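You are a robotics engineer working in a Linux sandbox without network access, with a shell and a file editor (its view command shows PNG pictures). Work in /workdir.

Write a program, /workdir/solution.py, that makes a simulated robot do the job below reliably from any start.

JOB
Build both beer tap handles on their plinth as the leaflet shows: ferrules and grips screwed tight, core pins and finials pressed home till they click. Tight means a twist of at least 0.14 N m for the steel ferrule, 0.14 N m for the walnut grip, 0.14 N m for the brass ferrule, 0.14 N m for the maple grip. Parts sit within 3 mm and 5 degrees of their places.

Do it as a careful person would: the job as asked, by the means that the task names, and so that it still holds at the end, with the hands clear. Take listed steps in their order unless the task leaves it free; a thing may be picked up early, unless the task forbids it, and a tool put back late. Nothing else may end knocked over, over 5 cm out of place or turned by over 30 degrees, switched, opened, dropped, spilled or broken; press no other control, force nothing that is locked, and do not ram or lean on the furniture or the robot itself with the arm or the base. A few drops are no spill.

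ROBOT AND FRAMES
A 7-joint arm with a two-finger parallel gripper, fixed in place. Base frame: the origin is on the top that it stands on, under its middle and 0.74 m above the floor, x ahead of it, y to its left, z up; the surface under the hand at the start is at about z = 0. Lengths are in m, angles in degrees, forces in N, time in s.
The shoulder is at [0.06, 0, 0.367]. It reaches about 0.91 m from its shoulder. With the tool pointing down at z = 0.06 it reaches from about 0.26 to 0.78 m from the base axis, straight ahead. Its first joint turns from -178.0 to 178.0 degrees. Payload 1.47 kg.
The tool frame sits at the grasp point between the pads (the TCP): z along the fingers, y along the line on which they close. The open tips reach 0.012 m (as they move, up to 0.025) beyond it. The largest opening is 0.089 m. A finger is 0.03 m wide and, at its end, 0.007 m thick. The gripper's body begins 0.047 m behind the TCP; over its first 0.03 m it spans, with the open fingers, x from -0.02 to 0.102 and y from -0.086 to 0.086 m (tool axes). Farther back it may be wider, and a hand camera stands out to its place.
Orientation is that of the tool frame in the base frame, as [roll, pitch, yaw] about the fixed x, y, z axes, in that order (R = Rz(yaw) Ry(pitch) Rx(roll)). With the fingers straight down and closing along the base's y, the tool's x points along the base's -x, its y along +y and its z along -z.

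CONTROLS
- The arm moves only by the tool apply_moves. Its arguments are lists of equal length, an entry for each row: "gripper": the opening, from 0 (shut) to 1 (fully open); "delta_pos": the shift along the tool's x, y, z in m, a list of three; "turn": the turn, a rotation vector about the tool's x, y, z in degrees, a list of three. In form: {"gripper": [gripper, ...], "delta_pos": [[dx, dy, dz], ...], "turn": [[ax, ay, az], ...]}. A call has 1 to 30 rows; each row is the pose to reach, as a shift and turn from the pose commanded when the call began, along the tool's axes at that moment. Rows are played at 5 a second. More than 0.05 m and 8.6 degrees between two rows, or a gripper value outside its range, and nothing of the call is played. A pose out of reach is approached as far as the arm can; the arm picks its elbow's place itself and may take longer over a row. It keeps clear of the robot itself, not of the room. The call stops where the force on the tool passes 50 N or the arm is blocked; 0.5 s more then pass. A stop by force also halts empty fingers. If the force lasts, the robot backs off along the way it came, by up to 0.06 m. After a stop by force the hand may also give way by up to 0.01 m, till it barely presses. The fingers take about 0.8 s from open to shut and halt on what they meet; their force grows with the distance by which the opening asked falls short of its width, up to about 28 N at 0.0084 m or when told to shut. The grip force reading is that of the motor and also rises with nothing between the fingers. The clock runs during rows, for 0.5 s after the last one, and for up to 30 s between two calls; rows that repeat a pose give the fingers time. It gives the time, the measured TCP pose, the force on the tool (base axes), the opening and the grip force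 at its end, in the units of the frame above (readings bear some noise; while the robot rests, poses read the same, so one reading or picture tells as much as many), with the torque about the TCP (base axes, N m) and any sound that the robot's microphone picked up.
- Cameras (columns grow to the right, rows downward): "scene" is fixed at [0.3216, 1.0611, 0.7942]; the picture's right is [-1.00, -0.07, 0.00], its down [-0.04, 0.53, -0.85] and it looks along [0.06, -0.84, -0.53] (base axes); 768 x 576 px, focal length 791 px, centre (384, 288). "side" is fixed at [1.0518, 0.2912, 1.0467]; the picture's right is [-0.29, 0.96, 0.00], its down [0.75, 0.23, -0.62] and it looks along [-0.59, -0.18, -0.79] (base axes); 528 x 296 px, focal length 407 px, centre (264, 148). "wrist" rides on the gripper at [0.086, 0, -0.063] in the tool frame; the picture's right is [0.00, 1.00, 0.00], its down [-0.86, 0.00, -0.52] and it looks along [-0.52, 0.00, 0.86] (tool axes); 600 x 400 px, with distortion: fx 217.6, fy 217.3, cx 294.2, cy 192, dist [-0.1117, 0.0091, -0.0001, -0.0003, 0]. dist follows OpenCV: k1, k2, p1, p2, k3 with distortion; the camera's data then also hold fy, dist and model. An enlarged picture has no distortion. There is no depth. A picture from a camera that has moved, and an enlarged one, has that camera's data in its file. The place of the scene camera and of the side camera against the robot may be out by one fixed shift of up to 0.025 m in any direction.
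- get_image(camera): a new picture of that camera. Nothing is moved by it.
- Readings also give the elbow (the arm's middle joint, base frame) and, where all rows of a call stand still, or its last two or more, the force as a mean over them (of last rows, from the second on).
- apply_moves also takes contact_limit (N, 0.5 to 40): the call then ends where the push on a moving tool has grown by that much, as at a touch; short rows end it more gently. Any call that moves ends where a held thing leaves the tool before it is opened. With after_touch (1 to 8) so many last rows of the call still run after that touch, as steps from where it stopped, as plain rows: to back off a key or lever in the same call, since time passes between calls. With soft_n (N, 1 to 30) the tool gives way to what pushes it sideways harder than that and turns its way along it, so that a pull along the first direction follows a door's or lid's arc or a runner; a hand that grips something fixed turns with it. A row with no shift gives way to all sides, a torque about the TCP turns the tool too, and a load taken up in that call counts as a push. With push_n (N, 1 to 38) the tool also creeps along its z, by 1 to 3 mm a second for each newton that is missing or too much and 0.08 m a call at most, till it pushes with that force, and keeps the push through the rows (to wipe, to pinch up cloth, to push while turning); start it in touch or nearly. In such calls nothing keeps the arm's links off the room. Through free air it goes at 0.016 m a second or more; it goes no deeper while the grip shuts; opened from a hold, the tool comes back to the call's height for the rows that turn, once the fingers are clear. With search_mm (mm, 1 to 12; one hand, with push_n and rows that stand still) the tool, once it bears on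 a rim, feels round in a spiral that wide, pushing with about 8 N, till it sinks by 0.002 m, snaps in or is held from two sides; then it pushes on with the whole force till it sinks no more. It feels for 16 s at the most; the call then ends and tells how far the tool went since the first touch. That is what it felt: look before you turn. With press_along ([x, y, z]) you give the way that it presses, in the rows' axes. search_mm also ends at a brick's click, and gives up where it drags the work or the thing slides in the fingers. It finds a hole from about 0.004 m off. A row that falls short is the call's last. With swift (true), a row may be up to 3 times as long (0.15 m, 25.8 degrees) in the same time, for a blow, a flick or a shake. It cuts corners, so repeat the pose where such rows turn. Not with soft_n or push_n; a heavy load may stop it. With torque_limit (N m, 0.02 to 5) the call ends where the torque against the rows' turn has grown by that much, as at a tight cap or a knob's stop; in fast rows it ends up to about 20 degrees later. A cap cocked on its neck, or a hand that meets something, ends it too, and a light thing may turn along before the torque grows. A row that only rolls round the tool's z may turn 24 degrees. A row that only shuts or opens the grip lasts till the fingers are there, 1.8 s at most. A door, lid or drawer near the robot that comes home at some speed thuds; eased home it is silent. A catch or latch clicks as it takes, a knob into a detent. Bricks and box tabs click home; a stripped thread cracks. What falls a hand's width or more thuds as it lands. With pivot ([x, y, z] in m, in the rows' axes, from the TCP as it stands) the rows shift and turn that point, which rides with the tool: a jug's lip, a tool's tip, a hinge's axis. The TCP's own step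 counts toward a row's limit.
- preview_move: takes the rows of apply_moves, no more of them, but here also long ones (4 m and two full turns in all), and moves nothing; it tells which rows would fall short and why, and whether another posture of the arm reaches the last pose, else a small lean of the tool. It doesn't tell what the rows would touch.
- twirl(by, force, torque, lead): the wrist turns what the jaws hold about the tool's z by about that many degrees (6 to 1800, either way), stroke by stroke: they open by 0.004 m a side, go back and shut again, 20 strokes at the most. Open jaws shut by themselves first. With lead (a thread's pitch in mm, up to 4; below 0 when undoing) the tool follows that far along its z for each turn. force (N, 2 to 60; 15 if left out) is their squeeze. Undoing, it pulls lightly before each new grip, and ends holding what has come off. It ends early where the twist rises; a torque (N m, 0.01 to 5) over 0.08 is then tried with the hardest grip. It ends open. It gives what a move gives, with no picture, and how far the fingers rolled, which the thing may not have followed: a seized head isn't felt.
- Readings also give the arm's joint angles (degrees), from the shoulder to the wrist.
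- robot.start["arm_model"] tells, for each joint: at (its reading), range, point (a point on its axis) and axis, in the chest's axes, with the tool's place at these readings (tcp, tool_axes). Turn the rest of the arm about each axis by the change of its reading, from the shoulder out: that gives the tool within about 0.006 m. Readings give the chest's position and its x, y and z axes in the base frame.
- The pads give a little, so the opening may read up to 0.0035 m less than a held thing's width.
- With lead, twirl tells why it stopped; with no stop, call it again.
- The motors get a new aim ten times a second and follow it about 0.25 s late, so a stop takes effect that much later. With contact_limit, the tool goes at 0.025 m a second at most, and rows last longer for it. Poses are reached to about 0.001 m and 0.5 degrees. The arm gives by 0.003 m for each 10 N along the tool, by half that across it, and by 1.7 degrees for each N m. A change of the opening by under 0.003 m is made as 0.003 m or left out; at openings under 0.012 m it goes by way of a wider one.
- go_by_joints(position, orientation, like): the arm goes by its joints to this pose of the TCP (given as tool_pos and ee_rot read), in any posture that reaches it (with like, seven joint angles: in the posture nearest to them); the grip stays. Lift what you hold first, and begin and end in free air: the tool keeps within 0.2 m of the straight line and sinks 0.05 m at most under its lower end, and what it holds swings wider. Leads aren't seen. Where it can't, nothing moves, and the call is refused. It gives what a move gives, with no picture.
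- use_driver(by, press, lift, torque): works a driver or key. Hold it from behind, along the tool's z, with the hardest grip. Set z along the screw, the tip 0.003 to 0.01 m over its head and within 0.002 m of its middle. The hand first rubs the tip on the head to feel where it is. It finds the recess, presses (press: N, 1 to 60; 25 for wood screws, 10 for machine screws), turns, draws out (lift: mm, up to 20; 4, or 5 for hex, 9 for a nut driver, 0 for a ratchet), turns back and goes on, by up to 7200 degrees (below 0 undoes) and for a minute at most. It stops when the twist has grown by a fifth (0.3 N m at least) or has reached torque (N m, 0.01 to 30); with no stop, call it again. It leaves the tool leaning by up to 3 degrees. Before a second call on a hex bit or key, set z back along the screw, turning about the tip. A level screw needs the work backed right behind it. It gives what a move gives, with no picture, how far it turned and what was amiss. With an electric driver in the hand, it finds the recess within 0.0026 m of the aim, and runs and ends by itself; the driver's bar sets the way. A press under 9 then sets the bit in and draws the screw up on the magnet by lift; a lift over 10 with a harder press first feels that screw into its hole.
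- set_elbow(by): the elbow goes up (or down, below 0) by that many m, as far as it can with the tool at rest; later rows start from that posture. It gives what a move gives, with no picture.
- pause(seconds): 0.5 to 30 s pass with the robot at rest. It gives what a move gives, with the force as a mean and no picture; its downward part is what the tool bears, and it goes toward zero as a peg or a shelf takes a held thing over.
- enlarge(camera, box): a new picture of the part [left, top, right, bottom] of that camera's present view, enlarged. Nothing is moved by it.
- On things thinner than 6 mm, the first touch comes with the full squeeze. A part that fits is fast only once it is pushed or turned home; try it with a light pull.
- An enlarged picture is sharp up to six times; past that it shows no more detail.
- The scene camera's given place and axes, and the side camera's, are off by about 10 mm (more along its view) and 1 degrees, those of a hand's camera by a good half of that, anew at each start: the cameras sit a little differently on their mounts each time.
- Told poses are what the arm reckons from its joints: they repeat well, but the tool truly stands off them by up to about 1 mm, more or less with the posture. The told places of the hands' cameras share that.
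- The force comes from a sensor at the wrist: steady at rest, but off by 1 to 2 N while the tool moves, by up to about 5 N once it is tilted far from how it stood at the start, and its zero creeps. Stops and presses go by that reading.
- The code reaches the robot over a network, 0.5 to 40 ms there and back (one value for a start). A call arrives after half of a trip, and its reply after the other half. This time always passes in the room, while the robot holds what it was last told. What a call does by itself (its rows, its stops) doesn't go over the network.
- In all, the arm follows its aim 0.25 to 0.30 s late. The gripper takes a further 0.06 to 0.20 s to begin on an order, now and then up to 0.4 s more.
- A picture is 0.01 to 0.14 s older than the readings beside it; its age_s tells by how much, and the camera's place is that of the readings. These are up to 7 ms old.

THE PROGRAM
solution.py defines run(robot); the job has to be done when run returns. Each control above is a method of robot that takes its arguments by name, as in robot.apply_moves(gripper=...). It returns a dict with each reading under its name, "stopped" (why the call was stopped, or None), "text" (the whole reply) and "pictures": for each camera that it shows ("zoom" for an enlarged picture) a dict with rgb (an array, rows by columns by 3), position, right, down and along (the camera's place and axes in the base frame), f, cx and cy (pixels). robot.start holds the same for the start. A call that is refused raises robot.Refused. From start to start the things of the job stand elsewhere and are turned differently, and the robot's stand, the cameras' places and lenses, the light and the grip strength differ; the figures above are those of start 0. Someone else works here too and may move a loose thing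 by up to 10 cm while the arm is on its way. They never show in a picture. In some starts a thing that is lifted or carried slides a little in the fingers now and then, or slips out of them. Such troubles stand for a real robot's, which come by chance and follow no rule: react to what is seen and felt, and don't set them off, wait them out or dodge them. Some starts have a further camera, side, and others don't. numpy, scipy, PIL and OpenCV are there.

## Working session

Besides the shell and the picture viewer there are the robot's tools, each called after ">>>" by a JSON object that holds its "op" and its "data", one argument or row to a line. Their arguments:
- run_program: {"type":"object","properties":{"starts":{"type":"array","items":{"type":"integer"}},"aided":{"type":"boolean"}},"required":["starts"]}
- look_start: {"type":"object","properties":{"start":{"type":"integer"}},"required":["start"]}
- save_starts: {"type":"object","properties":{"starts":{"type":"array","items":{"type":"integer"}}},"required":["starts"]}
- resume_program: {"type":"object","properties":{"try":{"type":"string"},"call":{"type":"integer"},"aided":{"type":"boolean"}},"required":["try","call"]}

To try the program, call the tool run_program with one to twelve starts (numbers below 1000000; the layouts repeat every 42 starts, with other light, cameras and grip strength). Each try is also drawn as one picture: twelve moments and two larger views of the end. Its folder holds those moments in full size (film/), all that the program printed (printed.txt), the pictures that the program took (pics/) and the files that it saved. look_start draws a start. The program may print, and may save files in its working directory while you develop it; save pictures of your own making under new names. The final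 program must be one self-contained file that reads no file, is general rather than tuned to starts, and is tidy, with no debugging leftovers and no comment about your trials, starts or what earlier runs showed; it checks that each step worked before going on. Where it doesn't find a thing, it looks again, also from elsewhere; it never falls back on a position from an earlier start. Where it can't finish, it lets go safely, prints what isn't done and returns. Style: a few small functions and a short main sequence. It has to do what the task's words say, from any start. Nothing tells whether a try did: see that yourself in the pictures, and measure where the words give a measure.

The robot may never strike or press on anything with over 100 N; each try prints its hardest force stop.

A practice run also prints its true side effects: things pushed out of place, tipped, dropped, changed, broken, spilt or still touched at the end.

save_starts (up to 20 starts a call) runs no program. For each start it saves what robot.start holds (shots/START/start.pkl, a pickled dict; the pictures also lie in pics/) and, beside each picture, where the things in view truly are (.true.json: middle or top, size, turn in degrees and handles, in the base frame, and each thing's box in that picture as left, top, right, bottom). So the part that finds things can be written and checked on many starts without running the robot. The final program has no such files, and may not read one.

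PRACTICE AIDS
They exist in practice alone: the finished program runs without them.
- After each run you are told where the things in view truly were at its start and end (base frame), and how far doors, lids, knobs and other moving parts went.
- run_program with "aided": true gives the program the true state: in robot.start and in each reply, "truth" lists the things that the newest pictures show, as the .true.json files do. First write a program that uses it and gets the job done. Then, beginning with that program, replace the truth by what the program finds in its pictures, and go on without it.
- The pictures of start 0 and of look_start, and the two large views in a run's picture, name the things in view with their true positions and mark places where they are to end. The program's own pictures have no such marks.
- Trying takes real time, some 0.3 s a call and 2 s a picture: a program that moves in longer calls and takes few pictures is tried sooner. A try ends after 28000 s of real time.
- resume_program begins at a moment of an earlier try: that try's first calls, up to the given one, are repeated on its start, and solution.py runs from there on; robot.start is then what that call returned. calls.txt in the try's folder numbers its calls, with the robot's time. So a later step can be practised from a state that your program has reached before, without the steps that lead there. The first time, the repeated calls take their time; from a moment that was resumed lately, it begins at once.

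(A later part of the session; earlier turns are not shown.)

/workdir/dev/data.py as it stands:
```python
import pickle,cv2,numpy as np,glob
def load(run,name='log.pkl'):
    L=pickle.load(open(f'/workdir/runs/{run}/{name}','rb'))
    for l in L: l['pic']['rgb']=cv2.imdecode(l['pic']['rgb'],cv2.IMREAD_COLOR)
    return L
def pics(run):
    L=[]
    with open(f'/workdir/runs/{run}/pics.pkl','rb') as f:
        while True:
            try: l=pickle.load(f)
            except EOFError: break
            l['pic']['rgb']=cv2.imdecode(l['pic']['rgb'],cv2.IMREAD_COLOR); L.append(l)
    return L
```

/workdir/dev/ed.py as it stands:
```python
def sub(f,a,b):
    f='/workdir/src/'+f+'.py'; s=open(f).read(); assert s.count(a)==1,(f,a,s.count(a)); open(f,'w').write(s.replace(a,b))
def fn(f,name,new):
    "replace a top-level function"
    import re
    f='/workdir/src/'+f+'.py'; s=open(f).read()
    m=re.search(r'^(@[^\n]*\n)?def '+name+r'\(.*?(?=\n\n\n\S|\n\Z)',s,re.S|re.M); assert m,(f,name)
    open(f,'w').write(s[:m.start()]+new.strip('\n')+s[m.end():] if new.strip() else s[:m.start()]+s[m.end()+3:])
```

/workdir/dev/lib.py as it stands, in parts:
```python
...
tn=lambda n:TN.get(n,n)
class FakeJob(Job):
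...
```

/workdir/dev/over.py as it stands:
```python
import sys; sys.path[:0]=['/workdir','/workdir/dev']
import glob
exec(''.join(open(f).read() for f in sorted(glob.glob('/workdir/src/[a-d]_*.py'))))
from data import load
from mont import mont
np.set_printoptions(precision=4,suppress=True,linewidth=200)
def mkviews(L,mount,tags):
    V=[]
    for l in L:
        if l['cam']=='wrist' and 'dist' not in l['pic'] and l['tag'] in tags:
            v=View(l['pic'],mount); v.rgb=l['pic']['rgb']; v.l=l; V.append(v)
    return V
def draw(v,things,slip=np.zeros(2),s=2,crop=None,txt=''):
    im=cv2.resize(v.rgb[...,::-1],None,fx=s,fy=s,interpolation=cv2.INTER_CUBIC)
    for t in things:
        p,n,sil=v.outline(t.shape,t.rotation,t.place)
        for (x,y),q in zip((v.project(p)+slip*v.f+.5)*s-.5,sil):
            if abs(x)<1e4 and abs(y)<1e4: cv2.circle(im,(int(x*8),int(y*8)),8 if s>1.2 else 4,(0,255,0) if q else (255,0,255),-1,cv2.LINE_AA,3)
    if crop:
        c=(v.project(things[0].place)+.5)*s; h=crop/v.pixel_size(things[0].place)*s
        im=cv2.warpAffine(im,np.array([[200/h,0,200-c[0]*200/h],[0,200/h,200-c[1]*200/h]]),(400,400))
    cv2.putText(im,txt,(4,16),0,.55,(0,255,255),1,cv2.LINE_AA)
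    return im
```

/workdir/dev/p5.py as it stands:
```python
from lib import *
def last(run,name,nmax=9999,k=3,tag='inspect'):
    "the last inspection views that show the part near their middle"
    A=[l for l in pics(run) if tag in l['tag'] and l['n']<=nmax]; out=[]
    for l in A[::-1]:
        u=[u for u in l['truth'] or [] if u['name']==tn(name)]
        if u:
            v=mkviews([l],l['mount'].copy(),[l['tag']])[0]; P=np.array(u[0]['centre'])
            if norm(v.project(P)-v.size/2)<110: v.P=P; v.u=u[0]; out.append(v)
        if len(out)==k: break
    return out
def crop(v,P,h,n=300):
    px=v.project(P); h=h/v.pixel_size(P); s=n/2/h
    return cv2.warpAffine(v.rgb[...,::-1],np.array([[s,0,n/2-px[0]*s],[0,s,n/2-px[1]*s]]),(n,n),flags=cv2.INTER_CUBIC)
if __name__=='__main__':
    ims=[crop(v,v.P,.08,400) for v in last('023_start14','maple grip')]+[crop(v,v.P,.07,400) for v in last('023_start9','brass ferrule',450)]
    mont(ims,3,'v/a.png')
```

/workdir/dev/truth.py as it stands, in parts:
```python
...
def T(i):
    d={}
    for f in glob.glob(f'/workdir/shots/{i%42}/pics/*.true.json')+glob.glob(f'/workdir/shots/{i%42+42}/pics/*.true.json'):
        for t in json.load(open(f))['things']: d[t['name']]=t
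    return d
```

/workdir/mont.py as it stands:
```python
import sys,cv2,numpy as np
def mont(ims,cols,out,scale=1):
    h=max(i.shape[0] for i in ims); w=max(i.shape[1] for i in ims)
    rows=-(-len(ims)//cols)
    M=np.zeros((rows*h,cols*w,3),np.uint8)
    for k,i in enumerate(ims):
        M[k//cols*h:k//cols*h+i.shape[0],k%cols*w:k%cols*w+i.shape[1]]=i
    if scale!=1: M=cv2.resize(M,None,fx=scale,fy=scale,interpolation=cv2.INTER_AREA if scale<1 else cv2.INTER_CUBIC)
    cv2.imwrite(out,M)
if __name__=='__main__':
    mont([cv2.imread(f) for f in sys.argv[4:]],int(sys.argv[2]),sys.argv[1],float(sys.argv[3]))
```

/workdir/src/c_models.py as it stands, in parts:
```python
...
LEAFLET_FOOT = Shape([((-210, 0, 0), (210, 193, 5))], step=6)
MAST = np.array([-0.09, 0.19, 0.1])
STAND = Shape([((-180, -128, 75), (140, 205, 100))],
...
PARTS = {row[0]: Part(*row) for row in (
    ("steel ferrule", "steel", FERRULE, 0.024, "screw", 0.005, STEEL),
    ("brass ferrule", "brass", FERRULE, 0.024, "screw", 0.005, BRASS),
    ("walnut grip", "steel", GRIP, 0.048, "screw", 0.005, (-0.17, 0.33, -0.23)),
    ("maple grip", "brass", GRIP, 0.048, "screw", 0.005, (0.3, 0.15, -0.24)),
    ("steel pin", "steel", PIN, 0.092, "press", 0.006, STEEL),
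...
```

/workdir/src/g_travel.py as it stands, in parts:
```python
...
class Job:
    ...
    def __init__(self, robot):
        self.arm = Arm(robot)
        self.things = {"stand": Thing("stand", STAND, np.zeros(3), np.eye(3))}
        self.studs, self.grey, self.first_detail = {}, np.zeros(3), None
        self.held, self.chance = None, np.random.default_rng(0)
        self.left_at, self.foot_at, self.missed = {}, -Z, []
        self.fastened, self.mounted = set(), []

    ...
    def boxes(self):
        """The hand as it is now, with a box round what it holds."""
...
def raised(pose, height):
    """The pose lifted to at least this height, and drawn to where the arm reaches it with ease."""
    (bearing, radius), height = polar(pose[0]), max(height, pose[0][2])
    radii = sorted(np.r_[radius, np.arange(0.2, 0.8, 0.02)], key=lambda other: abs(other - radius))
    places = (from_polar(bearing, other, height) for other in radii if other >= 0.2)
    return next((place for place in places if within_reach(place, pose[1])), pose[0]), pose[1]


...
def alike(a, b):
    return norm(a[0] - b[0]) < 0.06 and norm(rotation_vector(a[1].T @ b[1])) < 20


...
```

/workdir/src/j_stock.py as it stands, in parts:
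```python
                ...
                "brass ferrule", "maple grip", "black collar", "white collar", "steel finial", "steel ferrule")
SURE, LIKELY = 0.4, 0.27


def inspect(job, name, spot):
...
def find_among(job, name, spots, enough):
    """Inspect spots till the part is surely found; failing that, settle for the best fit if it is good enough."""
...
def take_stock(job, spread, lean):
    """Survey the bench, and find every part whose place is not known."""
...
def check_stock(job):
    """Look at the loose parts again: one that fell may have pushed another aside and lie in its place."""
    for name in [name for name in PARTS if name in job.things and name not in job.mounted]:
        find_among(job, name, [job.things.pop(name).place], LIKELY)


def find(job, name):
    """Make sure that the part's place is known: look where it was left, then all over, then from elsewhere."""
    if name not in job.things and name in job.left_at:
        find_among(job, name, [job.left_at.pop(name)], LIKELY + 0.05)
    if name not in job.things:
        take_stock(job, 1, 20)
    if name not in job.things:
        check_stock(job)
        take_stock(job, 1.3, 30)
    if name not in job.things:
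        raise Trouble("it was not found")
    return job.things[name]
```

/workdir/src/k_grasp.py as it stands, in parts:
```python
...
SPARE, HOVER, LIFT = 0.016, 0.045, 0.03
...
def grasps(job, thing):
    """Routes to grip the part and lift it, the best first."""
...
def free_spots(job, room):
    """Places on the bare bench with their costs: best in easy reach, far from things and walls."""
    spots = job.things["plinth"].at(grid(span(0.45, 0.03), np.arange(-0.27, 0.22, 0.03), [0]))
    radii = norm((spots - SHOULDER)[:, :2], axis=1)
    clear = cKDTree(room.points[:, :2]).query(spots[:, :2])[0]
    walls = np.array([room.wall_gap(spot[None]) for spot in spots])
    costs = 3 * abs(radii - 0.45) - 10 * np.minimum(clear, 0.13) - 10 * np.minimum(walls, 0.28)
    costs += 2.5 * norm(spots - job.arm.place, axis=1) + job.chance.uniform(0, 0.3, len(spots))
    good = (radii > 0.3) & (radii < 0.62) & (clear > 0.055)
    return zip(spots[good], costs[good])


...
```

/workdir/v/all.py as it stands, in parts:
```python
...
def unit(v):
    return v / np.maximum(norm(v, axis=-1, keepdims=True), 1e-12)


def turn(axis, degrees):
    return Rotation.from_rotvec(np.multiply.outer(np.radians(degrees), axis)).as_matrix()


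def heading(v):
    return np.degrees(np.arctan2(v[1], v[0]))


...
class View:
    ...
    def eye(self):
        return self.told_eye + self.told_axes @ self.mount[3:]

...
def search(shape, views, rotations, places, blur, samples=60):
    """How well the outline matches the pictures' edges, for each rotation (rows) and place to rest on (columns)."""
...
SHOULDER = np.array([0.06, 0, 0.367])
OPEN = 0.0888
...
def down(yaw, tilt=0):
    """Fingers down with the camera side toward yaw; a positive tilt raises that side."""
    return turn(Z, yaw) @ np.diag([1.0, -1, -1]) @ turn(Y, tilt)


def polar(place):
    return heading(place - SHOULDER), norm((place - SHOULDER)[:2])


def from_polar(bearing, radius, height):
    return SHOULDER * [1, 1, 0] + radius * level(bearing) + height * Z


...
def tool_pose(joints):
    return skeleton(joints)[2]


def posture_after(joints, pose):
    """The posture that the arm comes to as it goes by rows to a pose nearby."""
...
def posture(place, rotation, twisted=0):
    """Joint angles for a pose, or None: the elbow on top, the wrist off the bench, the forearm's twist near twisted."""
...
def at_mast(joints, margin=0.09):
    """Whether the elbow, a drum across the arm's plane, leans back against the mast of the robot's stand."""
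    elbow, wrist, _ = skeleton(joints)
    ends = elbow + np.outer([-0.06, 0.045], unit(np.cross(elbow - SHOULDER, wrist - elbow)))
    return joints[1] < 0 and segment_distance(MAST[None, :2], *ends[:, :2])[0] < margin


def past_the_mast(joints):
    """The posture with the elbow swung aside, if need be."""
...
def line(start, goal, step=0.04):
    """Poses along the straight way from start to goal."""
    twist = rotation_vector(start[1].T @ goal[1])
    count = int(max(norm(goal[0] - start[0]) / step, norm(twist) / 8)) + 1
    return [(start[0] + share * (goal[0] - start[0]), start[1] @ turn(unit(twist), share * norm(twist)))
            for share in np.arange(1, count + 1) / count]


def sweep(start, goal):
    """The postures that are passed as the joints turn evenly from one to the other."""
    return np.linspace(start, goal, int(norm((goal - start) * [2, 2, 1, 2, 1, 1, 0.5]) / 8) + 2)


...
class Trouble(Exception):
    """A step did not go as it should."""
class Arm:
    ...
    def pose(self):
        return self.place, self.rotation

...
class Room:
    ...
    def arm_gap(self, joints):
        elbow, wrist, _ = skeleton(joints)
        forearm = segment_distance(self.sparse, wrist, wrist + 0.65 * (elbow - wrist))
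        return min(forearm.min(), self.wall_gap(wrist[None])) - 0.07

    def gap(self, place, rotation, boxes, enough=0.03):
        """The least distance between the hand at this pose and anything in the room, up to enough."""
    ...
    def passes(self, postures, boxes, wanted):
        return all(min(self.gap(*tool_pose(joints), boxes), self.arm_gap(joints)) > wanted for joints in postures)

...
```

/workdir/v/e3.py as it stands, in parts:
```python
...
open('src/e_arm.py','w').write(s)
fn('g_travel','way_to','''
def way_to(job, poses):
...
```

```bash
cd /workdir && grep -n -i "left the\|thud" runs/028_start35/log.txt | cut -c1-400; cat v/s1.py; python3 v/s1.py 2>&1 | tail -50 | cut -c1-220
```

```text
315:292 take mv5   t 695.1 [0.4886, 0.0733, 0.1073] [179.9, 4.8, 70.6] F [0.3, -0.1, 0.6] Tz 0.0 q [11, 19, 0, 134, -9, 30, -52] w 0.0 | stopped in row 5: the held thing left the tool
316:##   ! take apply_moves  stopped in row 5: the held thing left the tool
490:456 seat mv1   t 1158.2 [0.4211, -0.0153, 0.23] [-180.0, 0.1, -0.1] F [0.4, 0.4, 0.2] Tz 0.0 q [-1, -12, -2, 147, 0, 45, -2] w 0.0196 | heard: thud
491:##   ! seat apply_moves  heard: thud
682:634 seat go_by_joints  [-17, -29, 0, 156, 0, 54, 0] t 1424.7 [0.3599, -0.0654, 0.2611] [-179.0, 0.0, -12.4] F [0.4, 1.0, 0.3] Tz 0.0 q [-12, -28, -1, 154, 0, 53, -1] w 0.0 | heard: thud ; stopped: the held thing left the tool
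683:##   ! seat go_by_joints  heard: thud ; stopped: the held thing left the tool
687:636 let_go mv4   t 1427.0 [0.3597, -0.0642, 0.3213] [-179.0, 0.0, -12.3] F [-0.1, 0.2, 0.0] Tz 0.0 q [-11, -32, -1, 147, 0, 65, 0] w 0.0161 | heard: thud, thud
688:##   ! let_go apply_moves  heard: thud, thud
import re,glob,numpy as np
for f in sorted(glob.glob('runs/02[2-9]_start*/log.txt')+glob.glob('runs/03*_start*/log.txt')):
    L=open(f).read().split('\n'); prev=None; part=None; grab=None
    for i,l in enumerate(L):
        if l.startswith('## grasp'): part=l[9:l.index(' cost')]
        m=re.search(r" t (\S+) (\[.*?\])",l)
        if m and not l.startswith('##'):
            t,p=float(m[1]),np.array(eval(m[2]))
            if 'take/close_on' in l: grab=(t,p)
            if 'left the tool' in l:
                end=None
                for k in L[i:]:
                    mm=re.search(r'## inspect .*?: '+part+r' at \[(.*?)\] .* err \[(.*?)\]',k)
                    if mm: end=(np.array(mm[1].split(),float)-np.array(mm[2].split(),float))/1000; break
                d=np.linalg.norm((end-p)[:2]) if end is not None else np.nan
                print(f[5:16],l.split()[0],f'{part:14s}',l.split()[1][-9:],l.split()[2][:5],f'z {p[2]:.2f} from {prev[1][2]:.2f} moved {np.linalg.norm((p-prev[1])[:2]):.2f} since grab {t-grab[0]:.1f}s -> away {d:.2f}')
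            prev=(t,p)
022_start1/ 369 brass ferrule  set_down mv20 z 0.10 from 0.11 moved 0.10 since grab 6.5s -> away 0.08
022_start15 176 steel ferrule  seat go_by z 0.11 from 0.11 moved 0.30 since grab 4.2s -> away 0.07
022_start9/ 247 steel ferrule  take mv6 z 0.07 from 0.03 moved 0.00 since grab 1.4s -> away nan
022_start9/ 421 maple grip     take mv6 z 0.11 from 0.04 moved 0.02 since grab 1.9s -> away 0.04
023_start15 189 steel ferrule  take mv6 z 0.10 from 0.03 moved 0.02 since grab 1.9s -> away 0.06
023_start15 863 brass finial   set_down mv3 z 0.20 from 0.10 moved 0.00 since grab 4.6s -> away 0.34
023_start15 1004 brass finial   take mv6 z 0.10 from 0.03 moved 0.00 since grab 1.9s -> away 0.10
023_start7/ 164 steel finial   set_down go_by z 0.11 from 0.11 moved 0.26 since grab 6.8s -> away 0.07
023_start7/ 242 steel finial   set_down mv20 z 0.10 from 0.11 moved 0.02 since grab 6.7s -> away 0.09
023_start9/ 168 steel ferrule  set_down mv20 z 0.10 from 0.11 moved 0.09 since grab 5.5s -> away 0.08
023_start9/ 261 steel ferrule  take mv5 z 0.11 from 0.03 moved 0.00 since grab 1.6s -> away 0.04
023_start9/ 517 brass ferrule  set_down mv13 z 0.20 from 0.18 moved 0.37 since grab 13.3s -> away 0.46
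024_start23 163 steel ferrule  set_down go_by z 0.12 from 0.14 moved 0.12 since grab 6.3s -> away 0.16
024_start23 398 walnut grip    set_down mv7 z 0.11 from 0.12 moved 0.08 since grab 9.1s -> away 0.06
024_start9/ 185 steel ferrule  seat mv1 z 0.11 from 0.11 moved 0.00 since grab 2.4s -> away 0.22
024_start9/ 692 barrel         seat go_by z 0.26 from 0.26 moved 0.11 since grab 4.4s -> away 0.05
024_start9/ 914 brass finial   take mv5 z 0.09 from 0.03 moved 0.00 since grab 1.4s -> away 0.00
026_start14 312 maple grip     take mv6 z 0.12 from 0.05 moved 0.01 since grab 2.1s -> away 0.04
026_start21 543 brass pin      seat go_by z 0.22 from 0.26 moved 0.06 since grab 5.6s -> away 0.15
026_start23 221 brass ferrule  take mv5 z 0.11 from 0.03 moved 0.01 since grab 1.5s -> away 0.08
026_start23 349 brass ferrule  seat go_by z 0.12 from 0.11 moved 0.22 since grab 4.0s -> away 0.03
026_start23 594 maple grip     seat go_by z 0.20 from 0.20 moved 0.00 since grab 3.6s -> away 0.01
026_start28 277 walnut grip    take mv6 z 0.11 from 0.04 moved 0.02 since grab 1.9s -> away 0.01
026_start28 589 black collar   seat go_by z 0.27 from 0.26 moved 0.11 since grab 4.4s -> away 0.02
026_start30 245 brass ferrule  set_down mv2 z 0.17 from 0.09 moved 0.00 since grab 4.6s -> away 0.14
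028_start23 273 hop cone       /set_down mv3 z 0.17 from 0.17 moved 0.00 since grab 5.4s -> away 0.08
028_start23 1010 brass finial   take mv6 z 0.11 from 0.03 moved 0.00 since grab 2.1s -> away 0.01
028_start30 330 maple grip     take mv5 z 0.11 from 0.04 moved 0.02 since grab 1.9s -> away 0.08
028_start30 602 black collar   take mv5 z 0.10 from 0.03 moved 0.00 since grab 1.7s -> away 0.02
028_start33 210 brass ferrule  set_down mv20 z 0.21 from 0.23 moved 0.25 since grab 9.3s -> away 0.09
028_start35 292 walnut grip    take mv5 z 0.11 from 0.05 moved 0.00 since grab 1.3s -> away 0.01
028_start35 634 red collar     seat go_by z 0.26 from 0.26 moved 0.22 since grab 4.7s -> away 3.05
```

```bash
cd /workdir && cat > v/e1.py <<'E'
import sys; sys.path.insert(0,'dev')
from lib import *
L=pics('028_start10'); l=L[-1]
job=FakeJob(l['things']); job.things.pop('walnut grip',None); job.chance=np.random.default_rng(0)
class A: pass
q=np.array([110,32,-6,119,-160,-43,75.]); a=job.arm=A(); a.joints=q; a.pose=tool_pose(q); a.place,a.rotation=a.pose; a.opening=a.width=0.0336
print(a.pose[0])
room=job.room(); boxes=job.boxes()
print('gap here',room.gap(*a.pose,boxes),room.arm_gap(q))
for h in np.arange(.08,.46,.06):
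    first=raised(a.pose,h); q1=posture_after(q,first)
    goal=posture(from_polar(40,.45,h),down(40))
    b=polar(first[0])[0]
    c=posture(from_polar(b,.33,max(h,.3)),down(b))
    print(round(h,2),first[0],np.round(q1),'gap',round(room.gap(*first,boxes),3),round(room.arm_gap(q1),3),'corner',c if c is None else np.round(c),round(b))
    for g in (goal,):
        S=sweep(q1,g); print('   ',[ (int(room.gap(*tool_pose(j),boxes)*1000),int(room.arm_gap(j)*1000),int(at_mast(j,.085))) for j in S[::2]])
E
python3 v/e1.py
```

```text
[-0.0806  0.2861  0.1081]
gap here 0.016906705961709227 0.020289908955237884
0.08 [-0.0806  0.2861  0.1081] [ 110.   32.   -6.  119. -160.  -43.   75.] gap 0.017 0.02 corner None 116
    [(16, 20, 0), (14, 35, 0), (-2, 51, 0), (-4, 67, 0), (-4, 84, 0), (-4, 100, 0), (-4, 117, 0), (1, 133, 0), (30, 148, 0), (30, 164, 0), (30, 178, 0), (30, 193, 0), (30, 206, 0), (30, 218, 0), (30, 215, 0)]
0.14 [-0.0806  0.2861  0.14  ] [ 111.   28.   -7.  119. -161.  -47.   77.] gap 0.016 0.012 corner None 116
    [(16, 11, 0), (26, 26, 0), (-1, 41, 0), (-4, 57, 0), (-7, 73, 0), (-4, 89, 0), (-1, 104, 0), (15, 119, 0), (30, 134, 0), (30, 148, 0), (30, 161, 0), (30, 174, 0), (30, 187, 0), (30, 198, 0), (30, 209, 0), (30, 220, 0)]
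0.2 [-0.0806  0.2861  0.2   ] [ 112.   20.   -8.  118. -164.  -55.   81.] gap 0.016 -0.001 corner None 116
    [(16, -1, 0), (30, 14, 0), (22, 29, 0), (-1, 45, 0), (-15, 61, 0), (-15, 76, 0), (-3, 91, 0), (18, 105, 0), (30, 119, 0), (30, 133, 0), (30, 145, 0), (30, 158, 0), (30, 169, 0), (30, 180, 0), (30, 190, 0), (30, 200, 0)]
0.26 [-0.0806  0.2861  0.26  ] [ 113.   14.   -7.  115. -166.  -63.   85.] gap 0.016 -0.009 corner None 116
    [(16, -8, 0), (30, 7, 0), (22, 23, 0), (-4, 38, 0), (-21, 53, 0), (-24, 68, 0), (-15, 82, 0), (3, 96, 0), (30, 109, 0), (30, 122, 0), (30, 134, 0), (30, 145, 0), (30, 156, 0), (30, 167, 0), (30, 176, 0), (30, 185, 0), (30, 193, 0)]
0.32 [-0.0806  0.2861  0.32  ] [ 113.   10.   -7.  110. -168.  -72.   88.] gap 0.016 -0.011 corner None 116
    [(16, -11, 0), (30, 4, 0), (24, 19, 0), (-3, 33, 0), (-23, 47, 0), (-30, 61, 0), (-24, 74, 0), (-13, 87, 0), (15, 99, 0), (30, 111, 0), (30, 123, 0), (30, 133, 0), (30, 144, 0), (30, 153, 0), (30, 162, 0), (30, 171, 0), (30, 179, 0), (30, 186, 0)]
0.38 [-0.0806  0.2861  0.38  ] [ 113.    7.   -6.  103. -168.  -81.   90.] gap 0.016 -0.012 corner None 116
    [(16, -11, 0), (30, 3, 0), (25, 17, 0), (-3, 31, 0), (-28, 45, 0), (-43, 58, 0), (-38, 71, 0), (-22, 83, 0), (4, 95, 0), (30, 106, 0), (30, 117, 0), (30, 128, 0), (30, 138, 0), (30, 147, 0), (30, 156, 0), (30, 164, 0), (30, 172, 0), (30, 179, 0)]
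0.44 [-0.0806  0.2861  0.44  ] [ 113.    7.   -6.   94. -168.  -91.   93.] gap 0.016 -0.013 corner None 116
    [(16, -12, 0), (30, 1, 0), (27, 15, 0), (-2, 29, 0), (-37, 43, 0), (-55, 55, 0), (-53, 68, 0), (-40, 80, 0), (-4, 92, 0), (30, 103, 0), (30, 114, 0), (30, 124, 0), (30, 134, 0), (30, 143, 0), (30, 152, 0), (30, 160, 0), (30, 168, 0), (30, 176, 0), (30, 182, 0)]
```

```bash
cd /workdir && cat dev/truth.py; ls -t v/*.py | head -20; grep -l "T(i)\|from truth" v/*.py dev/*.py | head -20
```

```text
import json,glob,numpy as np
def T(i):
    d={}
    for f in glob.glob(f'/workdir/shots/{i%42}/pics/*.true.json')+glob.glob(f'/workdir/shots/{i%42+42}/pics/*.true.json'):
        for t in json.load(open(f))['things']: d[t['name']]=t
    return d
v/all.py
v/e1.py
v/s1.py
v/m7.py
v/m6.py
v/m5.py
v/m4.py
v/m3.py
v/m2.py
v/m1.py
v/q7.py
v/q6.py
v/q5.py
v/q4.py
v/q3.py
v/q2.py
v/q1.py
v/e4.py
v/e3.py
v/e2.py
v/q5.py
dev/g1.py
dev/g5.py
dev/r3.py
dev/truth.py
dev/w.py
```

```bash
cd /workdir && cat dev/w.py; cat v/m7.py; cat dev/g5.py
```

```text
from over import *
from truth import T
import pickle
ims=[]
for i in (0,1,2,3,5,6,7,10,12,14,17,21,23,28,30,32,39,41):
    s=pickle.load(open(f'shots/{i}/start.pkl','rb')); t=T(i); c=s['pictures']['scene']
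    A,B=[np.array(t[n+' core pin']['centre'])*[1,1,0] for n in('steel','brass')]
    u=unit(B-A); v=np.cross(Z,u); o=(A+B)/2-.08*v
    g=grid(np.arange(.7,-.6,-.005),np.arange(-.9,.9,.005)); P=o+g[:,1:]*u+g[:,:1]*v
    d=P-c['position']; z=d@c['along']; px=np.stack([c['cx']+c['f']*(d@c['right'])/z,c['cy']+c['f']*(d@c['down'])/z],-1).reshape(260,360,2).astype(np.float32)
    im=cv2.remap(c['rgb'][...,::-1],px,None,cv2.INTER_LINEAR); im=(255*(im/255)**.6).astype(np.uint8)
    for x in(-.6,0,.6): cv2.line(im,(int((x+.9)/.005),0),(int((x+.9)/.005),260),(0,255,255),1)
    for y in(.4,0,-.4): cv2.line(im,(0,int((.7-y)/.005)),(360,int((.7-y)/.005)),(0,255,255),1)
    q=np.array([.06,0,0])-o; cv2.circle(im,(int((q@u+.9)/.005),int((.7-q@v)/.005)),5,(0,0,255),-1); cv2.putText(im,str(i),(3,14),0,.5,(0,0,255))
    ims.append(im)
mont(ims,5,'v/a.png')
import sys; sys.path.insert(0,'/workdir/dev')
from p5 import *
from multiprocessing import Pool
TIP=Shape(lathes=[((0,0,-49),[(4.9,53),(4.9,96.8),(3.7,98),(0,98)])]); TIP.length,TIP.radius=PIN.length,PIN.radius
def one(run):
    L=[l for l in pics(run) if 'seen_on' in l['tag']]; out=[]
    G=[]
    for l in L:
        if G and len(G[-1])<3 and l['n']-G[-1][-1]['n']<12: G[-1].append(l)
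        else: G.append([l])
    for A in G:
        name=[n for n in PARTS if n not in A[0]['mounted']][0]
        if 'pin' not in name: continue
        V=mkviews(A,A[0]['mount'].copy(),[A[0]['tag']]); job=FakeJob(A[0]['things']); job.grey=A[0]['grey']; job.studs=A[0]['studs']; job.mounted=A[0]['mounted']
        part=PARTS[name]; home=on_axis(job,part,part.home)
        U=[u for l in A for u in l['truth'] or [] if u['name']==tn(name)]; P=np.array(U[-1]['centre']) if U else np.zeros(3); there=norm(P-home)<.03
        rises = np.arange(-0.002, handle_top(job, part) - part.home + 0.003, 0.0015)
        places = home - TIP.rest(np.eye(3)) * Z + grid(span(0.0045, 0.0015), span(0.0045, 0.0015), rises)
        p=best_poses(TIP, V, [np.eye(3)], places, MM)[0][1]
        t=Thing(name,TIP,p,np.eye(3),STANDING); fit([t],V,[2,2,1.5,1.5,1,1]); t.shape=PIN
        out.append(f"{run} {A[-1]['n']} {name} {'THERE' if there else 'absent'} err {((t.place-P)*1000).round(1) if there else ''} sc {t.score:.2f} m {merit(job,t,V):.2f}")
    return out
if __name__=='__main__':
    R=sorted(os.path.basename(os.path.dirname(f)) for f in glob.glob('runs/02[2-6]_start*/pics.pkl'))
    with Pool(2) as p:
        for o in p.imap(one,R):
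            for l in o: print(l,flush=True)
import sys; sys.path[:0]=['dev']
from truth import T
for i in range(42):
    d=T(i); o=[f"{n.replace('wooden ','')}:{t['tilt']:.0f}@{t['centre'][2]*1000:.0f}" for n,t in d.items() if 'rack' not in n and 'leaf' not in n and ((('ferrule' in n or 'grip' in n) and abs(t['tilt']-90)>12) or (not('ferrule' in n or 'grip' in n) and t['tilt']>5))]
    if o: print(i,'; '.join(o))
```

```bash
cd /workdir && python3 - <<'E'
import sys; sys.path.insert(0,'dev')
from truth import T
for n,t in T(10).items(): print(n,{k:v for k,v in t.items() if k not in('name','box')})
print([len(T(i)) for i in range(42)])
E
cat v/q5.py | head -40
```

```text
red collar {'centre': [0.261, 0.029, 0.006], 'size': [0.036, 0.036, 0.012], 'yaw': -147.0, 'tilt': 0, 'foot_top_z': [0.0, 0.012]}
white collar {'centre': [0.101, 0.441, 0.006], 'size': [0.032, 0.032, 0.012], 'yaw': -30.0, 'tilt': 0, 'foot_top_z': [0.0, 0.012]}
wooden barrel {'centre': [0.339, 0.218, 0.021], 'size': [0.04, 0.04, 0.042], 'yaw': -166.0, 'tilt': 0, 'foot_top_z': [0.0, 0.042]}
black collar {'centre': [0.327, 0.484, 0.02], 'size': [0.036, 0.036, 0.012], 'yaw': 148.0, 'tilt': 0, 'foot_top_z': [0.014, 0.026]}
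blue collar {'centre': [0.087, 0.368, 0.006], 'size': [0.032, 0.032, 0.012], 'yaw': -14.0, 'tilt': 0, 'foot_top_z': [0.0, 0.012]}
wooden hop cone {'centre': [0.423, 0.639, 0.021], 'size': [0.041, 0.041, 0.042], 'yaw': 34.0, 'tilt': 0, 'foot_top_z': [0.0, 0.042]}
steel ferrule {'centre': [0.188, 0.472, 0.013], 'size': [0.026, 0.026, 0.037], 'yaw': -136.0, 'tilt': 90, 'foot_top_z': [0.0, 0.026]}
walnut grip {'centre': [-0.11, 0.267, 0.016], 'size': [0.034, 0.034, 0.062], 'yaw': -89.0, 'tilt': 85, 'foot_top_z': [-0.008, 0.04]}
steel core pin {'centre': [0.008, 0.281, 0.063], 'size': [0.01, 0.01, 0.098], 'yaw': -136.0, 'tilt': 0, 'foot_top_z': [0.014, 0.112]}
steel finial {'centre': [0.296, 0.267, 0.015], 'size': [0.029, 0.029, 0.029], 'yaw': 174.0, 'tilt': 0, 'foot_top_z': [0.0, 0.029]}
brass ferrule {'centre': [0.323, 0.314, 0.013], 'size': [0.026, 0.026, 0.037], 'yaw': 68.0, 'tilt': 90, 'foot_top_z': [0.0, 0.026]}
maple grip {'centre': [0.301, 0.654, 0.016], 'size': [0.034, 0.034, 0.062], 'yaw': -99.0, 'tilt': 85, 'foot_top_z': [-0.009, 0.04]}
brass core pin {'centre': [0.325, 0.583, 0.063], 'size': [0.01, 0.01, 0.098], 'yaw': -137.0, 'tilt': 0, 'foot_top_z': [0.014, 0.112]}
brass finial {'centre': [0.501, 0.589, 0.016], 'size': [0.028, 0.028, 0.032], 'yaw': 45.0, 'tilt': 0, 'foot_top_z': [0.0, 0.032]}
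[17, 16, 17, 17, 16, 17, 15, 16, 15, 16, 14, 16, 15, 16, 15, 16, 16, 16, 16, 16, 16, 16, 16, 16, 15, 16, 16, 15, 16, 16, 16, 16, 16, 16, 14, 15, 15, 16, 16, 16, 16, 15]
import sys; sys.path.insert(0,'/workdir/dev')
from lib import *
from truth import T
import re
rows=[]
for i in range(42):
    t=T(i)
    if not all(k in t for k in ('steel core pin','brass core pin')): print('missing',i); continue
    A,B=(np.array(t[k]['centre'])*[1,1,0] for k in ('steel core pin','brass core pin')); d=unit(A-B); n=np.cross(Z,d); n*=np.sign(n@((A+B)/2-SHOULDER)); c=(A+B)/2-.098*n
    s=sorted((polar(c+k*.052*d)[::-1] for k in (-1,1)))
    q=posture(from_polar(s[0][1],s[0][0],.26),down(s[0][1]))
    rows.append((round(s[0][0],3),round(s[0][1]),i,None if q is None else round(q[1])))
print(sorted(rows)[:20])
G=[]
for f in glob.glob('runs/02[2-4]*/log.txt'):
    for l in open(f):
        m=re.search(r'go_by_joints .* q (\[.*?\])',l)
        if m: G.append(eval(m[1]))
G=np.array(G); print(len(G))
for b in range(-120,150,20):
    g=G[(G[:,0]>=b)&(G[:,0]<b+20)]
    if len(g): print(b,len(g),g[g[:,1].argmin()])
print('low bend',G[G[:,5].argsort()[:8]]); print('big j3',G[abs(G[:,2]).argsort()[::-1][:14]])
```

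```bash
cd /workdir && cat > v/ed1.py <<'E'
import sys; sys.path.insert(0,'dev')
from ed import *
fn('g_travel','way_to','''
def drawn_in(joints, height, twisted):
    """Postures that lead from this one to a high one near the robot, turning away from the mast first."""
    bearing = polar(tool_pose(joints)[0])[0]
    away = max(bearing - MAST_SIDE, 0)
    near = posture(from_polar(bearing - away, 0.33, max(height, 0.3)), down(bearing - away), twisted)
    return [joints - [away, 0, 0, 0, 0, 0, 0]] * int(away > 5) + [near]


def way_to(job, poses):
    """Rows up, swings across and rows down to the first pose: as low as the things allow, and nearer in if need be."""
    room, boxes, arm = job.room(), job.boxes(), job.arm
    twisted = posture(*min(poses, key=lambda pose: pose[0][2]))[4]
    for wanted, detour, height in itertools.product((0.028, 0.012, 0.002), (False, True), np.arange(0.08, 0.46, 0.03)):
        first, last = raised(arm.pose, height), raised(poses[0], height)
        goal, downward = posture(*last, twisted), line(last, poses[0])
        if goal is None or not room.passes([goal], boxes, wanted):
            continue
        start = posture_after(arm.joints, first)
        between = drawn_in(start, height, twisted) + drawn_in(goal, height, twisted)[::-1] if detour else []
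        postures = [past_the_mast(joints) for joints in between + [goal]]
        passed = np.concatenate([sweep(*leg) for leg in itertools.pairwise([start] + postures)])
        if ((detour or not any(at_mast(joints, 0.085) for joints in passed)) and room.passes(passed, boxes, wanted)
                and all(room.gap(*pose, boxes) > 0 for pose in downward)):
            return line(arm.pose, first), zip([*map(tool_pose, between), last], postures), downward
''')
sub('c_models','MAST = np.array([-0.09, 0.19, 0.1])','MAST, MAST_SIDE = np.array([-0.09, 0.19, 0.1]), 80')
E
python3 v/ed1.py; cat > dev/lay.py <<'E'
from lib import *
from truth import T
def layout(i,spin=0):
    t=T(i); A,B=(np.array(t[k]['centre'])*[1,1,0] for k in ('steel core pin','brass core pin')); d=unit(B-A); n=np.cross(Z,d)
    if n@((A+B)/2-SHOULDER)<0: d,n=-d,-n
    c=(A+B)/2-.098*n; R=np.column_stack([d,n,Z])
    th={'stand':(np.zeros(3),np.eye(3)),'plinth':(c,R),'steel rack':(A-.098*n,R),'brass rack':(B-.098*n,R),'leaflet':(c+.18*n+.005*Z,R@turn(X,-30)),'leaflet foot':(c+.18*n,R)}
    for k in PARTS:
        u=t.get(tn(k))
        if u: th[k]=(np.array(u['centre']),turn(Z,u['yaw']+spin)@turn(Y,u['tilt']))
    job=FakeJob(th); job.chance=np.random.default_rng(0); job.missed=[]; job.mounted=[]
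    job.studs={'steel':c+.052*unit(A-B),'brass':c-.052*unit(A-B)}
    return job
class FakeArm:
    def __init__(s,q,w=OPEN): s.joints=np.array(q,float); s.pose=tool_pose(s.joints); s.place,s.rotation=s.pose; s.opening=s.width=w
E
cat > v/e2.py <<'E'
import sys; sys.path.insert(0,'dev')
from lay import *
from multiprocessing import Pool
def one(a):
    i,spin=a; job=layout(i,spin); out=[]
    b=polar(job.things['plinth'].place)[0]; home=posture(from_polar(b,.4,.25),down(b))
    for name in PARTS:
        if name not in job.things: continue
        th=job.things[name]
        if polar(th.place)[0]<80 and polar(th.place)[1]>.2: continue
        job.held=None; job.arm=FakeArm(home,2*th.shape.radius+SPARE); got=None; tried=[]
        for r in grasps(job,th):
            if any(alike(r.poses[0],p) for p in tried): continue
            w=all(posture(*p) is not None for p in r.poses) and way_to(job,r.poses)
            if w: got=r; break
            tried.append(r.poses[0])
            if len(tried)>12: break
        if not got: out.append(f'{i}/{spin} {name} bearing {polar(th.place)[0]:.0f} NO WAY IN tried {len(tried)}'); continue
        sw=list(w[1]); q=sw[-1][1]; hover,grasp,lifted=r.poses
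        for p in (hover,grasp,(hover[0]+LIFT*Z,hover[1])): q=posture_after(q,p)
        job.things.pop(name); job.held=r.choice.held; job.arm=FakeArm(q,r.choice.width)
        w2=way_to(job,[(from_polar(b-25,.42,.12),down(b-25,30))]) or way_to(job,[(from_polar(b,.36,.2),down(b))])
        job.things[name]=th
        s=f'{i}/{spin} {name} bearing {polar(th.place)[0]:.0f} r {polar(th.place)[1]:.2f} cost {r.cost:.1f} tried {len(tried)} in {len(sw)} out {len(list(w2[1])) if w2 else "NONE"}'
        if not w2 or len(tried) or r.cost>5 or len(sw)>1: out.append(s)
    return out
if __name__=='__main__':
    with Pool(2) as p:
        for o in p.imap(one,[(i,s) for i in range(42) for s in (0,)]):
            for l in o: print(l,flush=True)
E
export OMP_NUM_THREADS=1 OPENBLAS_NUM_THREADS=1; time timeout 560 python3 v/e2.py
```

```text
0/0 walnut grip bearing 5 r 0.20 cost 5.4 tried 0 in 1 out 1
5/0 brass ferrule bearing -23 r 0.11 cost 9.6 tried 0 in 1 out 1
10/0 walnut grip bearing 122 NO WAY IN tried 0
15/0 walnut grip bearing 47 r 0.15 cost 8.5 tried 0 in 1 out 1
16/0 walnut grip bearing 53 r 0.18 cost 10.3 tried 0 in 1 out 1
17/0 steel finial bearing -27 r 0.19 cost 5.1 tried 0 in 1 out 1
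20/0 steel ferrule bearing 82 r 0.52 cost 6.1 tried 0 in 1 out 1
21/0 barrel bearing -44 r 0.14 cost 5.5 tried 0 in 1 out 1
23/0 brass finial bearing 2 r 0.17 cost 6.2 tried 0 in 1 out 1
28/0 barrel bearing -69 r 0.18 cost 12.3 tried 0 in 1 out 1
31/0 brass ferrule bearing -42 r 0.17 cost 5.6 tried 0 in 1 out 1
35/0 maple grip bearing -45 r 0.20 cost 18.9 tried 0 in 1 out 1
39/0 steel ferrule bearing -32 r 0.18 cost 6.9 tried 0 in 1 out 1
real	2m33.468s
user	4m53.247s
sys	0m6.285s
```

```bash
cd /workdir && cat > v/e3.py <<'E'
import sys; sys.path.insert(0,'dev')
from lay import *
L=pics('028_start10'); l=[x for x in L if 'walnut grip' in x['things']][-1]
p,R=l['things']['walnut grip']; print(p,R[:,2],heading(R[:,2]))
for n in ('steel ferrule','brass ferrule','maple grip'):
    p,R=[x for x in L if n in x['things']][0]['things'][n]; print(n,heading(R[:,2]),T(10)[n]['yaw'])
job=FakeJob(l['things']); job.missed=[]; job.chance=np.random.default_rng(0); job.studs=l['studs']; job.mounted=l['mounted']
for k,r in zip(range(5),grasps(job,job.things['walnut grip'])): print(round(r.cost,1),r.poses[1][0],np.round(posture(*r.poses[1])))
r=next(grasps(job,job.things['walnut grip']))
job.things.pop('walnut grip'); job.held=r.choice.held
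job.arm=FakeArm([110,32,-6,119,-160,-43,75.],.0336)
w=way_to(job,[(from_polar(30,.45,.12),down(30,30))])
print(w and [(p[0],np.round(q)) for p,q in w[1]], w and w[0][-1][0])
job.held=None; job.arm=FakeArm(posture(from_polar(40,.4,.25),down(40)),.04)
for k,r in zip(range(3),grasps(job,job.things['steel pin'])): print('pin',round(r.cost,1),r.poses[1][0],np.round(posture(*r.poses[1])),bool(way_to(job,r.poses)))
E
python3 v/e3.py
```

```text
[-0.1096  0.2662  0.0153] [0.9618 0.2614 0.0819] 15.202832632184164
steel ferrule 0.0 -136.0
brass ferrule 67.7714128056289 68.0
maple grip 159.249911014802 -99.0
7.0 [-0.0852  0.2764  0.0339] [ 105.   42.    0.  118. -160.  -33.   74.]
7.1 [-0.0887  0.2763  0.0375] [ 106.   42.    0.  118. -161.  -34.   76.]
7.2 [-0.0814  0.2773  0.0332] [ 105.   42.    0.  118. -161.  -33.   74.]
7.3 [-0.0849  0.2772  0.0368] [ 105.   42.    0.  118. -160.  -33.   74.]
7.4 [-0.081   0.278   0.0361] [ 105.   42.    0.  118. -161.  -33.   74.]
[(array([0.1154, 0.3139, 0.14  ]), array([  75.,   28.,   -7.,  119., -161.,  -47.,   77.])), (array([0.1173, 0.325 , 0.3   ]), array([ 80., -26.,   0., 146.,  -0.,  60.,   0.])), (array([0.3458, 0.165 , 0.3   ]), array([ 30., -26.,   0., 146.,  -0.,  60.,   0.])), (array([0.4497, 0.225 , 0.14  ]), array([ 30.,  14.,   0., 155.,  -0., -20.,   0.]))] [-0.0806  0.2861  0.14  ]
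pin 0.2 [0.0081 0.28   0.0868] [101.   4.   0. 166.   1.  10.   4.] True
pin 0.2 [0.0081 0.28   0.0868] [101.   4.  -0. 166.   1.  10.  -8.] True
pin 0.2 [0.0081 0.28   0.0868] [101.   4.   0. 166.   1.  10.  16.] True
```

```bash
cd /workdir && cat > v/ed2.py <<'E'
import sys; sys.path.insert(0,'dev')
from ed import *
fn('j_stock','find','''
def find(job, name):
    """Make sure that the part's place is known: look where it was left, then all over, then from elsewhere."""
    if name not in job.things and name in job.left_at:
        find_among(job, name, [job.left_at.pop(name)], LIKELY + 0.05)
    while name not in job.things and job.surveys < len(SURVEYS):
        if job.surveys == 1:
            check_stock(job)
        take_stock(job, *SURVEYS[job.surveys])
        job.surveys += 1
    if name not in job.things:
        raise Trouble("it was not found")
    job.surveys = 0
    return job.things[name]
''')
sub('j_stock','SURE, LIKELY = 0.4, 0.27\n','SURE, LIKELY = 0.4, 0.27\nSURVEYS = (1, 20), (1.3, 30), (1.1, 14), (1.3, 22)\n')
sub('g_travel','self.left_at, self.foot_at, self.missed = {}, -Z, []','self.left_at, self.foot_at, self.missed, self.surveys = {}, -Z, [], 0')
sub('l_build','take_stock(job, 1, 20)','take_stock(job, *SURVEYS[0])')
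sub('k_grasp','''    radii = norm((spots - SHOULDER)[:, :2], axis=1)
''','''    bearings, radii = heading((spots - SHOULDER).T), norm((spots - SHOULDER)[:, :2], axis=1)
''')
sub('k_grasp','''    costs += 2.5 * norm(spots - job.arm.place, axis=1) + job.chance.uniform(0, 0.3, len(spots))
''','''    costs += 2.5 * norm(spots - job.arm.place, axis=1) + 2 * (bearings > MAST_SIDE) + job.chance.uniform(0, 0.3, len(spots))
''')
sub('k_grasp','best in easy reach, far from things and walls','best in easy reach, far from things, walls and the mast')
E
python3 v/ed2.py; cat > v/e4.py <<'E'
import re,glob,numpy as np,sys
for f in sorted(sum((glob.glob(f'runs/{p}_start*/events.txt') for p in sys.argv[1:]),[])):
    d={}
    for l in open(f):
        m=re.search(r'on handle off \[(.*?)\] (.*?) at \[(.*?)\].* err \[(.*?)\] tt (\d+)',l)
        if m: d[m[2]]=(np.array(m[3].split(),float)-np.array(m[4].split(),float),int(m[5]),np.array(m[1].split(),float))
    o=f[5:16]
    for h,names in (('steel',['steel pin','white collar','steel finial']),('brass',['brass pin','blue collar','brass finial'])):
        if h+' ferrule' in d:
            for n in names:
                if n in d: o+=f' | {n[:7]} {np.linalg.norm((d[n][0]-d[h+" ferrule"][0])[:2]):.1f}/{d[n][1]} ({np.linalg.norm(d[n][2][:2]):.1f})'
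    print(o)
E
python3 v/e4.py '02[4-8]'; head -c 1500 runs/028_start23/printed.txt; tail -3 runs/028_start23/calls.txt
```

```text
024_start0/ | steel p 1.0/2 (1.9) | white c 1.4/1 (1.5) | steel f 2.2/1 (2.7) | brass p 1.0/2 (2.2) | blue co 0.0/0 (1.7) | brass f 1.4/1 (1.1)
024_start13
024_start14 | steel p 1.0/1 (1.5)
024_start23 | steel p 1.0/1 (1.1) | brass p 0.0/1 (0.6)
024_start27 | steel p 1.0/1 (1.1) | white c 1.0/0 (0.5) | steel f 1.4/1 (0.7) | brass p 1.0/1 (0.5) | blue co 2.2/0 (1.7) | brass f 2.0/1 (1.1)
024_start6/ | steel p 0.0/1 (1.1) | white c 1.0/0 (1.3) | steel f 0.0/0 (0.7) | brass p 0.0/179 (1.1) | blue co 0.0/0 (1.0) | brass f 2.0/0 (0.8)
024_start9/ | steel p 0.0/0 (0.3) | white c 0.0/0 (0.3) | steel f 0.0/0 (0.2) | brass p 0.0/1 (0.5) | blue co 1.0/0 (1.1) | brass f 1.0/1 (1.1)
026_start14 | steel p 1.0/1 (1.9) | white c 1.4/0 (1.7) | steel f 1.0/0 (0.9) | brass p 1.0/1 (1.4) | blue co 1.0/0 (1.0) | brass f 1.0/1 (1.1)
026_start21 | steel p 1.0/2 (1.4) | white c 1.4/0 (1.9) | steel f 1.0/1 (1.9) | brass p 1.0/1 (1.4) | blue co 0.0/0 (0.8) | brass f 2.0/1 (1.7)
026_start23 | steel p 1.4/2 (1.6) | white c 1.4/0 (1.4) | brass p 1.0/1 (1.5)
026_start28 | steel p 0.0/1 (1.7) | white c 1.0/0 (1.4) | steel f 1.4/0 (0.4) | brass p 1.4/2 (1.1) | blue co 2.2/1 (1.8) | brass f 1.4/1 (1.7)
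026_start30
026_start5/ | steel p 1.0/1 (1.1) | white c 0.0/0 (0.5) | steel f 0.0/0 (0.2) | brass p 1.0/1 (1.2) | blue co 1.4/0 (1.1) | brass f 2.2/1 (2.3)
026_start6/ | steel p 0.0/1 (0.7) | white c 0.0/0 (0.8) | steel f 0.0/0 (0.4) | brass p 1.4/1 (1.8) | blue co 0.0/0 (0.7) | brass f 2.0/1 (1.7)
028_start10
028_start12 | steel p 1.4/1 (1.5) | white c 1.0/0 (0.4) | steel f 1.4/1 (1.3) | brass p 1.0/1 (1.2) | blue co 1.0/0 (0.4) | brass f 1.0/1 (0.1)
028_start17 | steel p 0.0/1 (0.9) | white c 1.0/0 (1.0) | steel f 1.4/1 (1.0) | brass p 1.4/2 (2.6) | blue co 1.4/0 (1.2) | brass f 2.2/1 (2.0)
028_start23 | steel p 1.0/1 (1.9) | white c 1.0/0 (0.9) | steel f 1.4/1 (1.3) | brass p 1.0/1 (1.4) | blue co 3.0/0 (2.4) | brass f 3.0/2 (2.0)
028_start30 | steel p 1.0/1 (0.8) | white c 1.0/0 (0.9) | steel f 1.0/0 (0.7) | brass p 1.4/2 (2.1) | blue co 0.0/0 (0.1) | brass f 1.4/1 (1.1)
028_start33 | steel p 0.0/0 (0.3) | white c 1.0/0 (0.2) | steel f 1.4/1 (0.9) | brass p 1.0/1 (0.7) | blue co 1.0/0 (0.8) | brass f 1.0/0 (0.4)
028_start35 | steel p 2.2/2 (2.4) | brass p 1.4/2 (1.9)
brass finial: it slipped; trying again
Both tap handles are built.
1058 2146.8 s go_by_joints
1059 2146.8 s enlarge
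1060 2147.7 s apply_moves
```

```bash
cd /workdir && cat > v/e5.py <<'E'
import sys,pickle,numpy as np
def recs(run):
    with open(f'runs/{run}/pics.pkl','rb') as f:
        while True:
            try: yield pickle.load(f)
            except EOFError: return
for run in sys.argv[1:]:
    seq={}
    for l in recs(run):
        for u in l['truth'] or []:
            if u['centre'][2]>.04 and ('pin' in u['name'] and u['centre'][2]>.13 or 'grip' in u['name'] or 'ferrule' in u['name'] or 'finial' in u['name']):
                v=(tuple(int(round(x*1000)) for x in u['centre']),u['tilt'],u['yaw'],[int(round(x*1000)) for x in u['foot_top_z']])
                s=seq.setdefault(u['name'],[])
                if not s or s[-1][1]!=v: s.append((len(l['mounted']),v))
    print(run,{k:(v*1000).round(1) for k,v in l['studs'].items()})
    for n,s in seq.items(): print('  ',n,s)
E
python3 v/e5.py 028_start23 028_start17 028_start30 026_start5
```

```text
028_start23 {'brass': array([256.2,  78.9,   0. ]), 'steel': array([256.5, 182.9,   0. ])}
   steel ferrule [(0, ((257, 182, 43), 0, -69.0, [24, 61])), (2, ((257, 182, 43), 0, -68.0, [24, 61]))]
   brass ferrule [(1, ((257, 78, 43), 0, -84.0, [24, 61])), (3, ((257, 78, 43), 0, -79.0, [24, 61]))]
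   walnut grip [(2, ((257, 182, 79), 0, -176.0, [48, 110]))]
   maple grip [(3, ((257, 78, 79), 0, -71.0, [48, 110]))]
   steel core pin [(4, ((256, 182, 142), 1, 76.0, [93, 191])), (6, ((256, 182, 142), 2, 76.0, [93, 191])), (8, ((256, 182, 142), 1, 76.0, [93, 191])), (10, ((257, 182, 142), 1, 94.0, [93, 191])), (12, ((256, 182, 141), 1, 93.0, [92, 190]))]
   brass core pin [(5, ((257, 79, 142), 1, 125.0, [92, 191])), (9, ((256, 78, 142), 2, 127.0, [92, 191])), (11, ((256, 78, 142), 2, 150.0, [93, 191])), (13, ((256, 78, 141), 2, 151.0, [92, 191]))]
   steel finial [(12, ((256, 183, 191), 1, 72.0, [176, 206]))]
   brass finial [(13, ((254, 78, 193), 2, -114.0, [176, 209]))]
028_start17 {'brass': array([ 305.9, -472.3,    0. ]), 'steel': array([ 305.9, -368.3,    0. ])}
   steel ferrule [(0, ((307, -368, 43), 0, 158.0, [24, 61])), (2, ((307, -368, 43), 0, 159.0, [24, 61]))]
   brass ferrule [(1, ((307, -472, 43), 0, 130.0, [24, 61]))]
   walnut grip [(2, ((307, -368, 79), 0, 93.0, [48, 110]))]
   maple grip [(3, ((307, -472, 79), 0, -170.0, [48, 110]))]
   steel core pin [(4, ((307, -368, 141), 1, 69.0, [92, 190])), (6, ((307, -369, 141), 1, 69.0, [92, 191])), (8, ((307, -368, 141), 1, 69.0, [92, 191])), (12, ((307, -368, 141), 1, 69.0, [92, 190]))]
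   brass core pin [(5, ((306, -471, 142), 2, 82.0, [93, 191])), (7, ((306, -472, 142), 1, 82.0, [92, 191])), (9, ((307, -472, 142), 1, 82.0, [92, 191])), (11, ((307, -472, 141), 1, 82.0, [92, 191])), (13, ((308, -471, 141), 1, 82.0, [92, 191]))]
   steel finial [(12, ((306, -369, 191), 1, -161.0, [176, 206]))]
   brass finial [(13, ((308, -470, 193), 1, -129.0, [176, 209]))]
028_start30 {'brass': array([472. , 305.5,   0. ]), 'steel': array([368. , 305.6,   0. ])}
   steel ferrule [(0, ((368, 307, 43), 0, -39.0, [24, 61]))]
   brass ferrule [(1, ((472, 307, 43), 0, -100.0, [24, 61])), (3, ((472, 307, 43), 0, -97.0, [24, 61]))]
   walnut grip [(2, ((368, 307, 79), 0, 57.0, [48, 110]))]
   maple grip [(3, ((472, 307, 79), 0, -105.0, [48, 110]))]
   steel core pin [(4, ((368, 306, 142), 1, 149.0, [93, 192])), (6, ((368, 306, 142), 0, 149.0, [93, 191])), (8, ((368, 307, 142), 0, 149.0, [93, 191])), (12, ((368, 307, 141), 0, 149.0, [92, 190]))]
   brass core pin [(5, ((471, 306, 141), 2, -178.0, [92, 191])), (7, ((472, 306, 141), 1, -178.0, [92, 191])), (9, ((472, 307, 141), 0, -178.0, [92, 191])), (13, ((473, 307, 141), 1, -178.0, [92, 190]))]
   steel finial [(12, ((368, 306, 191), 0, -43.0, [177, 206]))]
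   brass finial [(13, ((473, 306, 193), 1, 34.0, [177, 209]))]
026_start5 {'brass': array([ 237.6, -126.3,    0. ]), 'steel': array([311.1, -52.8,   0. ])}
   steel ferrule [(0, ((310, -53, 43), 0, 112.0, [24, 61]))]
   brass ferrule [(1, ((237, -127, 43), 0, 56.0, [24, 61]))]
   walnut grip [(2, ((310, -53, 79), 0, -137.0, [48, 110]))]
   maple grip [(3, ((237, -127, 79), 0, 62.0, [48, 110]))]
   steel core pin [(4, ((309, -53, 141), 1, 32.0, [92, 191])), (6, ((311, -53, 141), 0, 33.0, [92, 190])), (8, ((310, -53, 141), 0, 33.0, [92, 190])), (12, ((310, -53, 141), 0, 50.0, [92, 190]))]
   brass core pin [(5, ((237, -126, 142), 1, 88.0, [93, 191])), (7, ((237, -126, 142), 0, 88.0, [93, 191])), (9, ((238, -127, 142), 2, 88.0, [93, 191])), (11, ((237, -127, 142), 1, 88.0, [93, 191])), (13, ((237, -126, 141), 1, 89.0, [92, 191]))]
   steel finial [(12, ((310, -53, 191), 0, -176.0, [177, 206]))]
   brass finial [(13, ((238, -125, 193), 1, 91.0, [176, 209]))]
```

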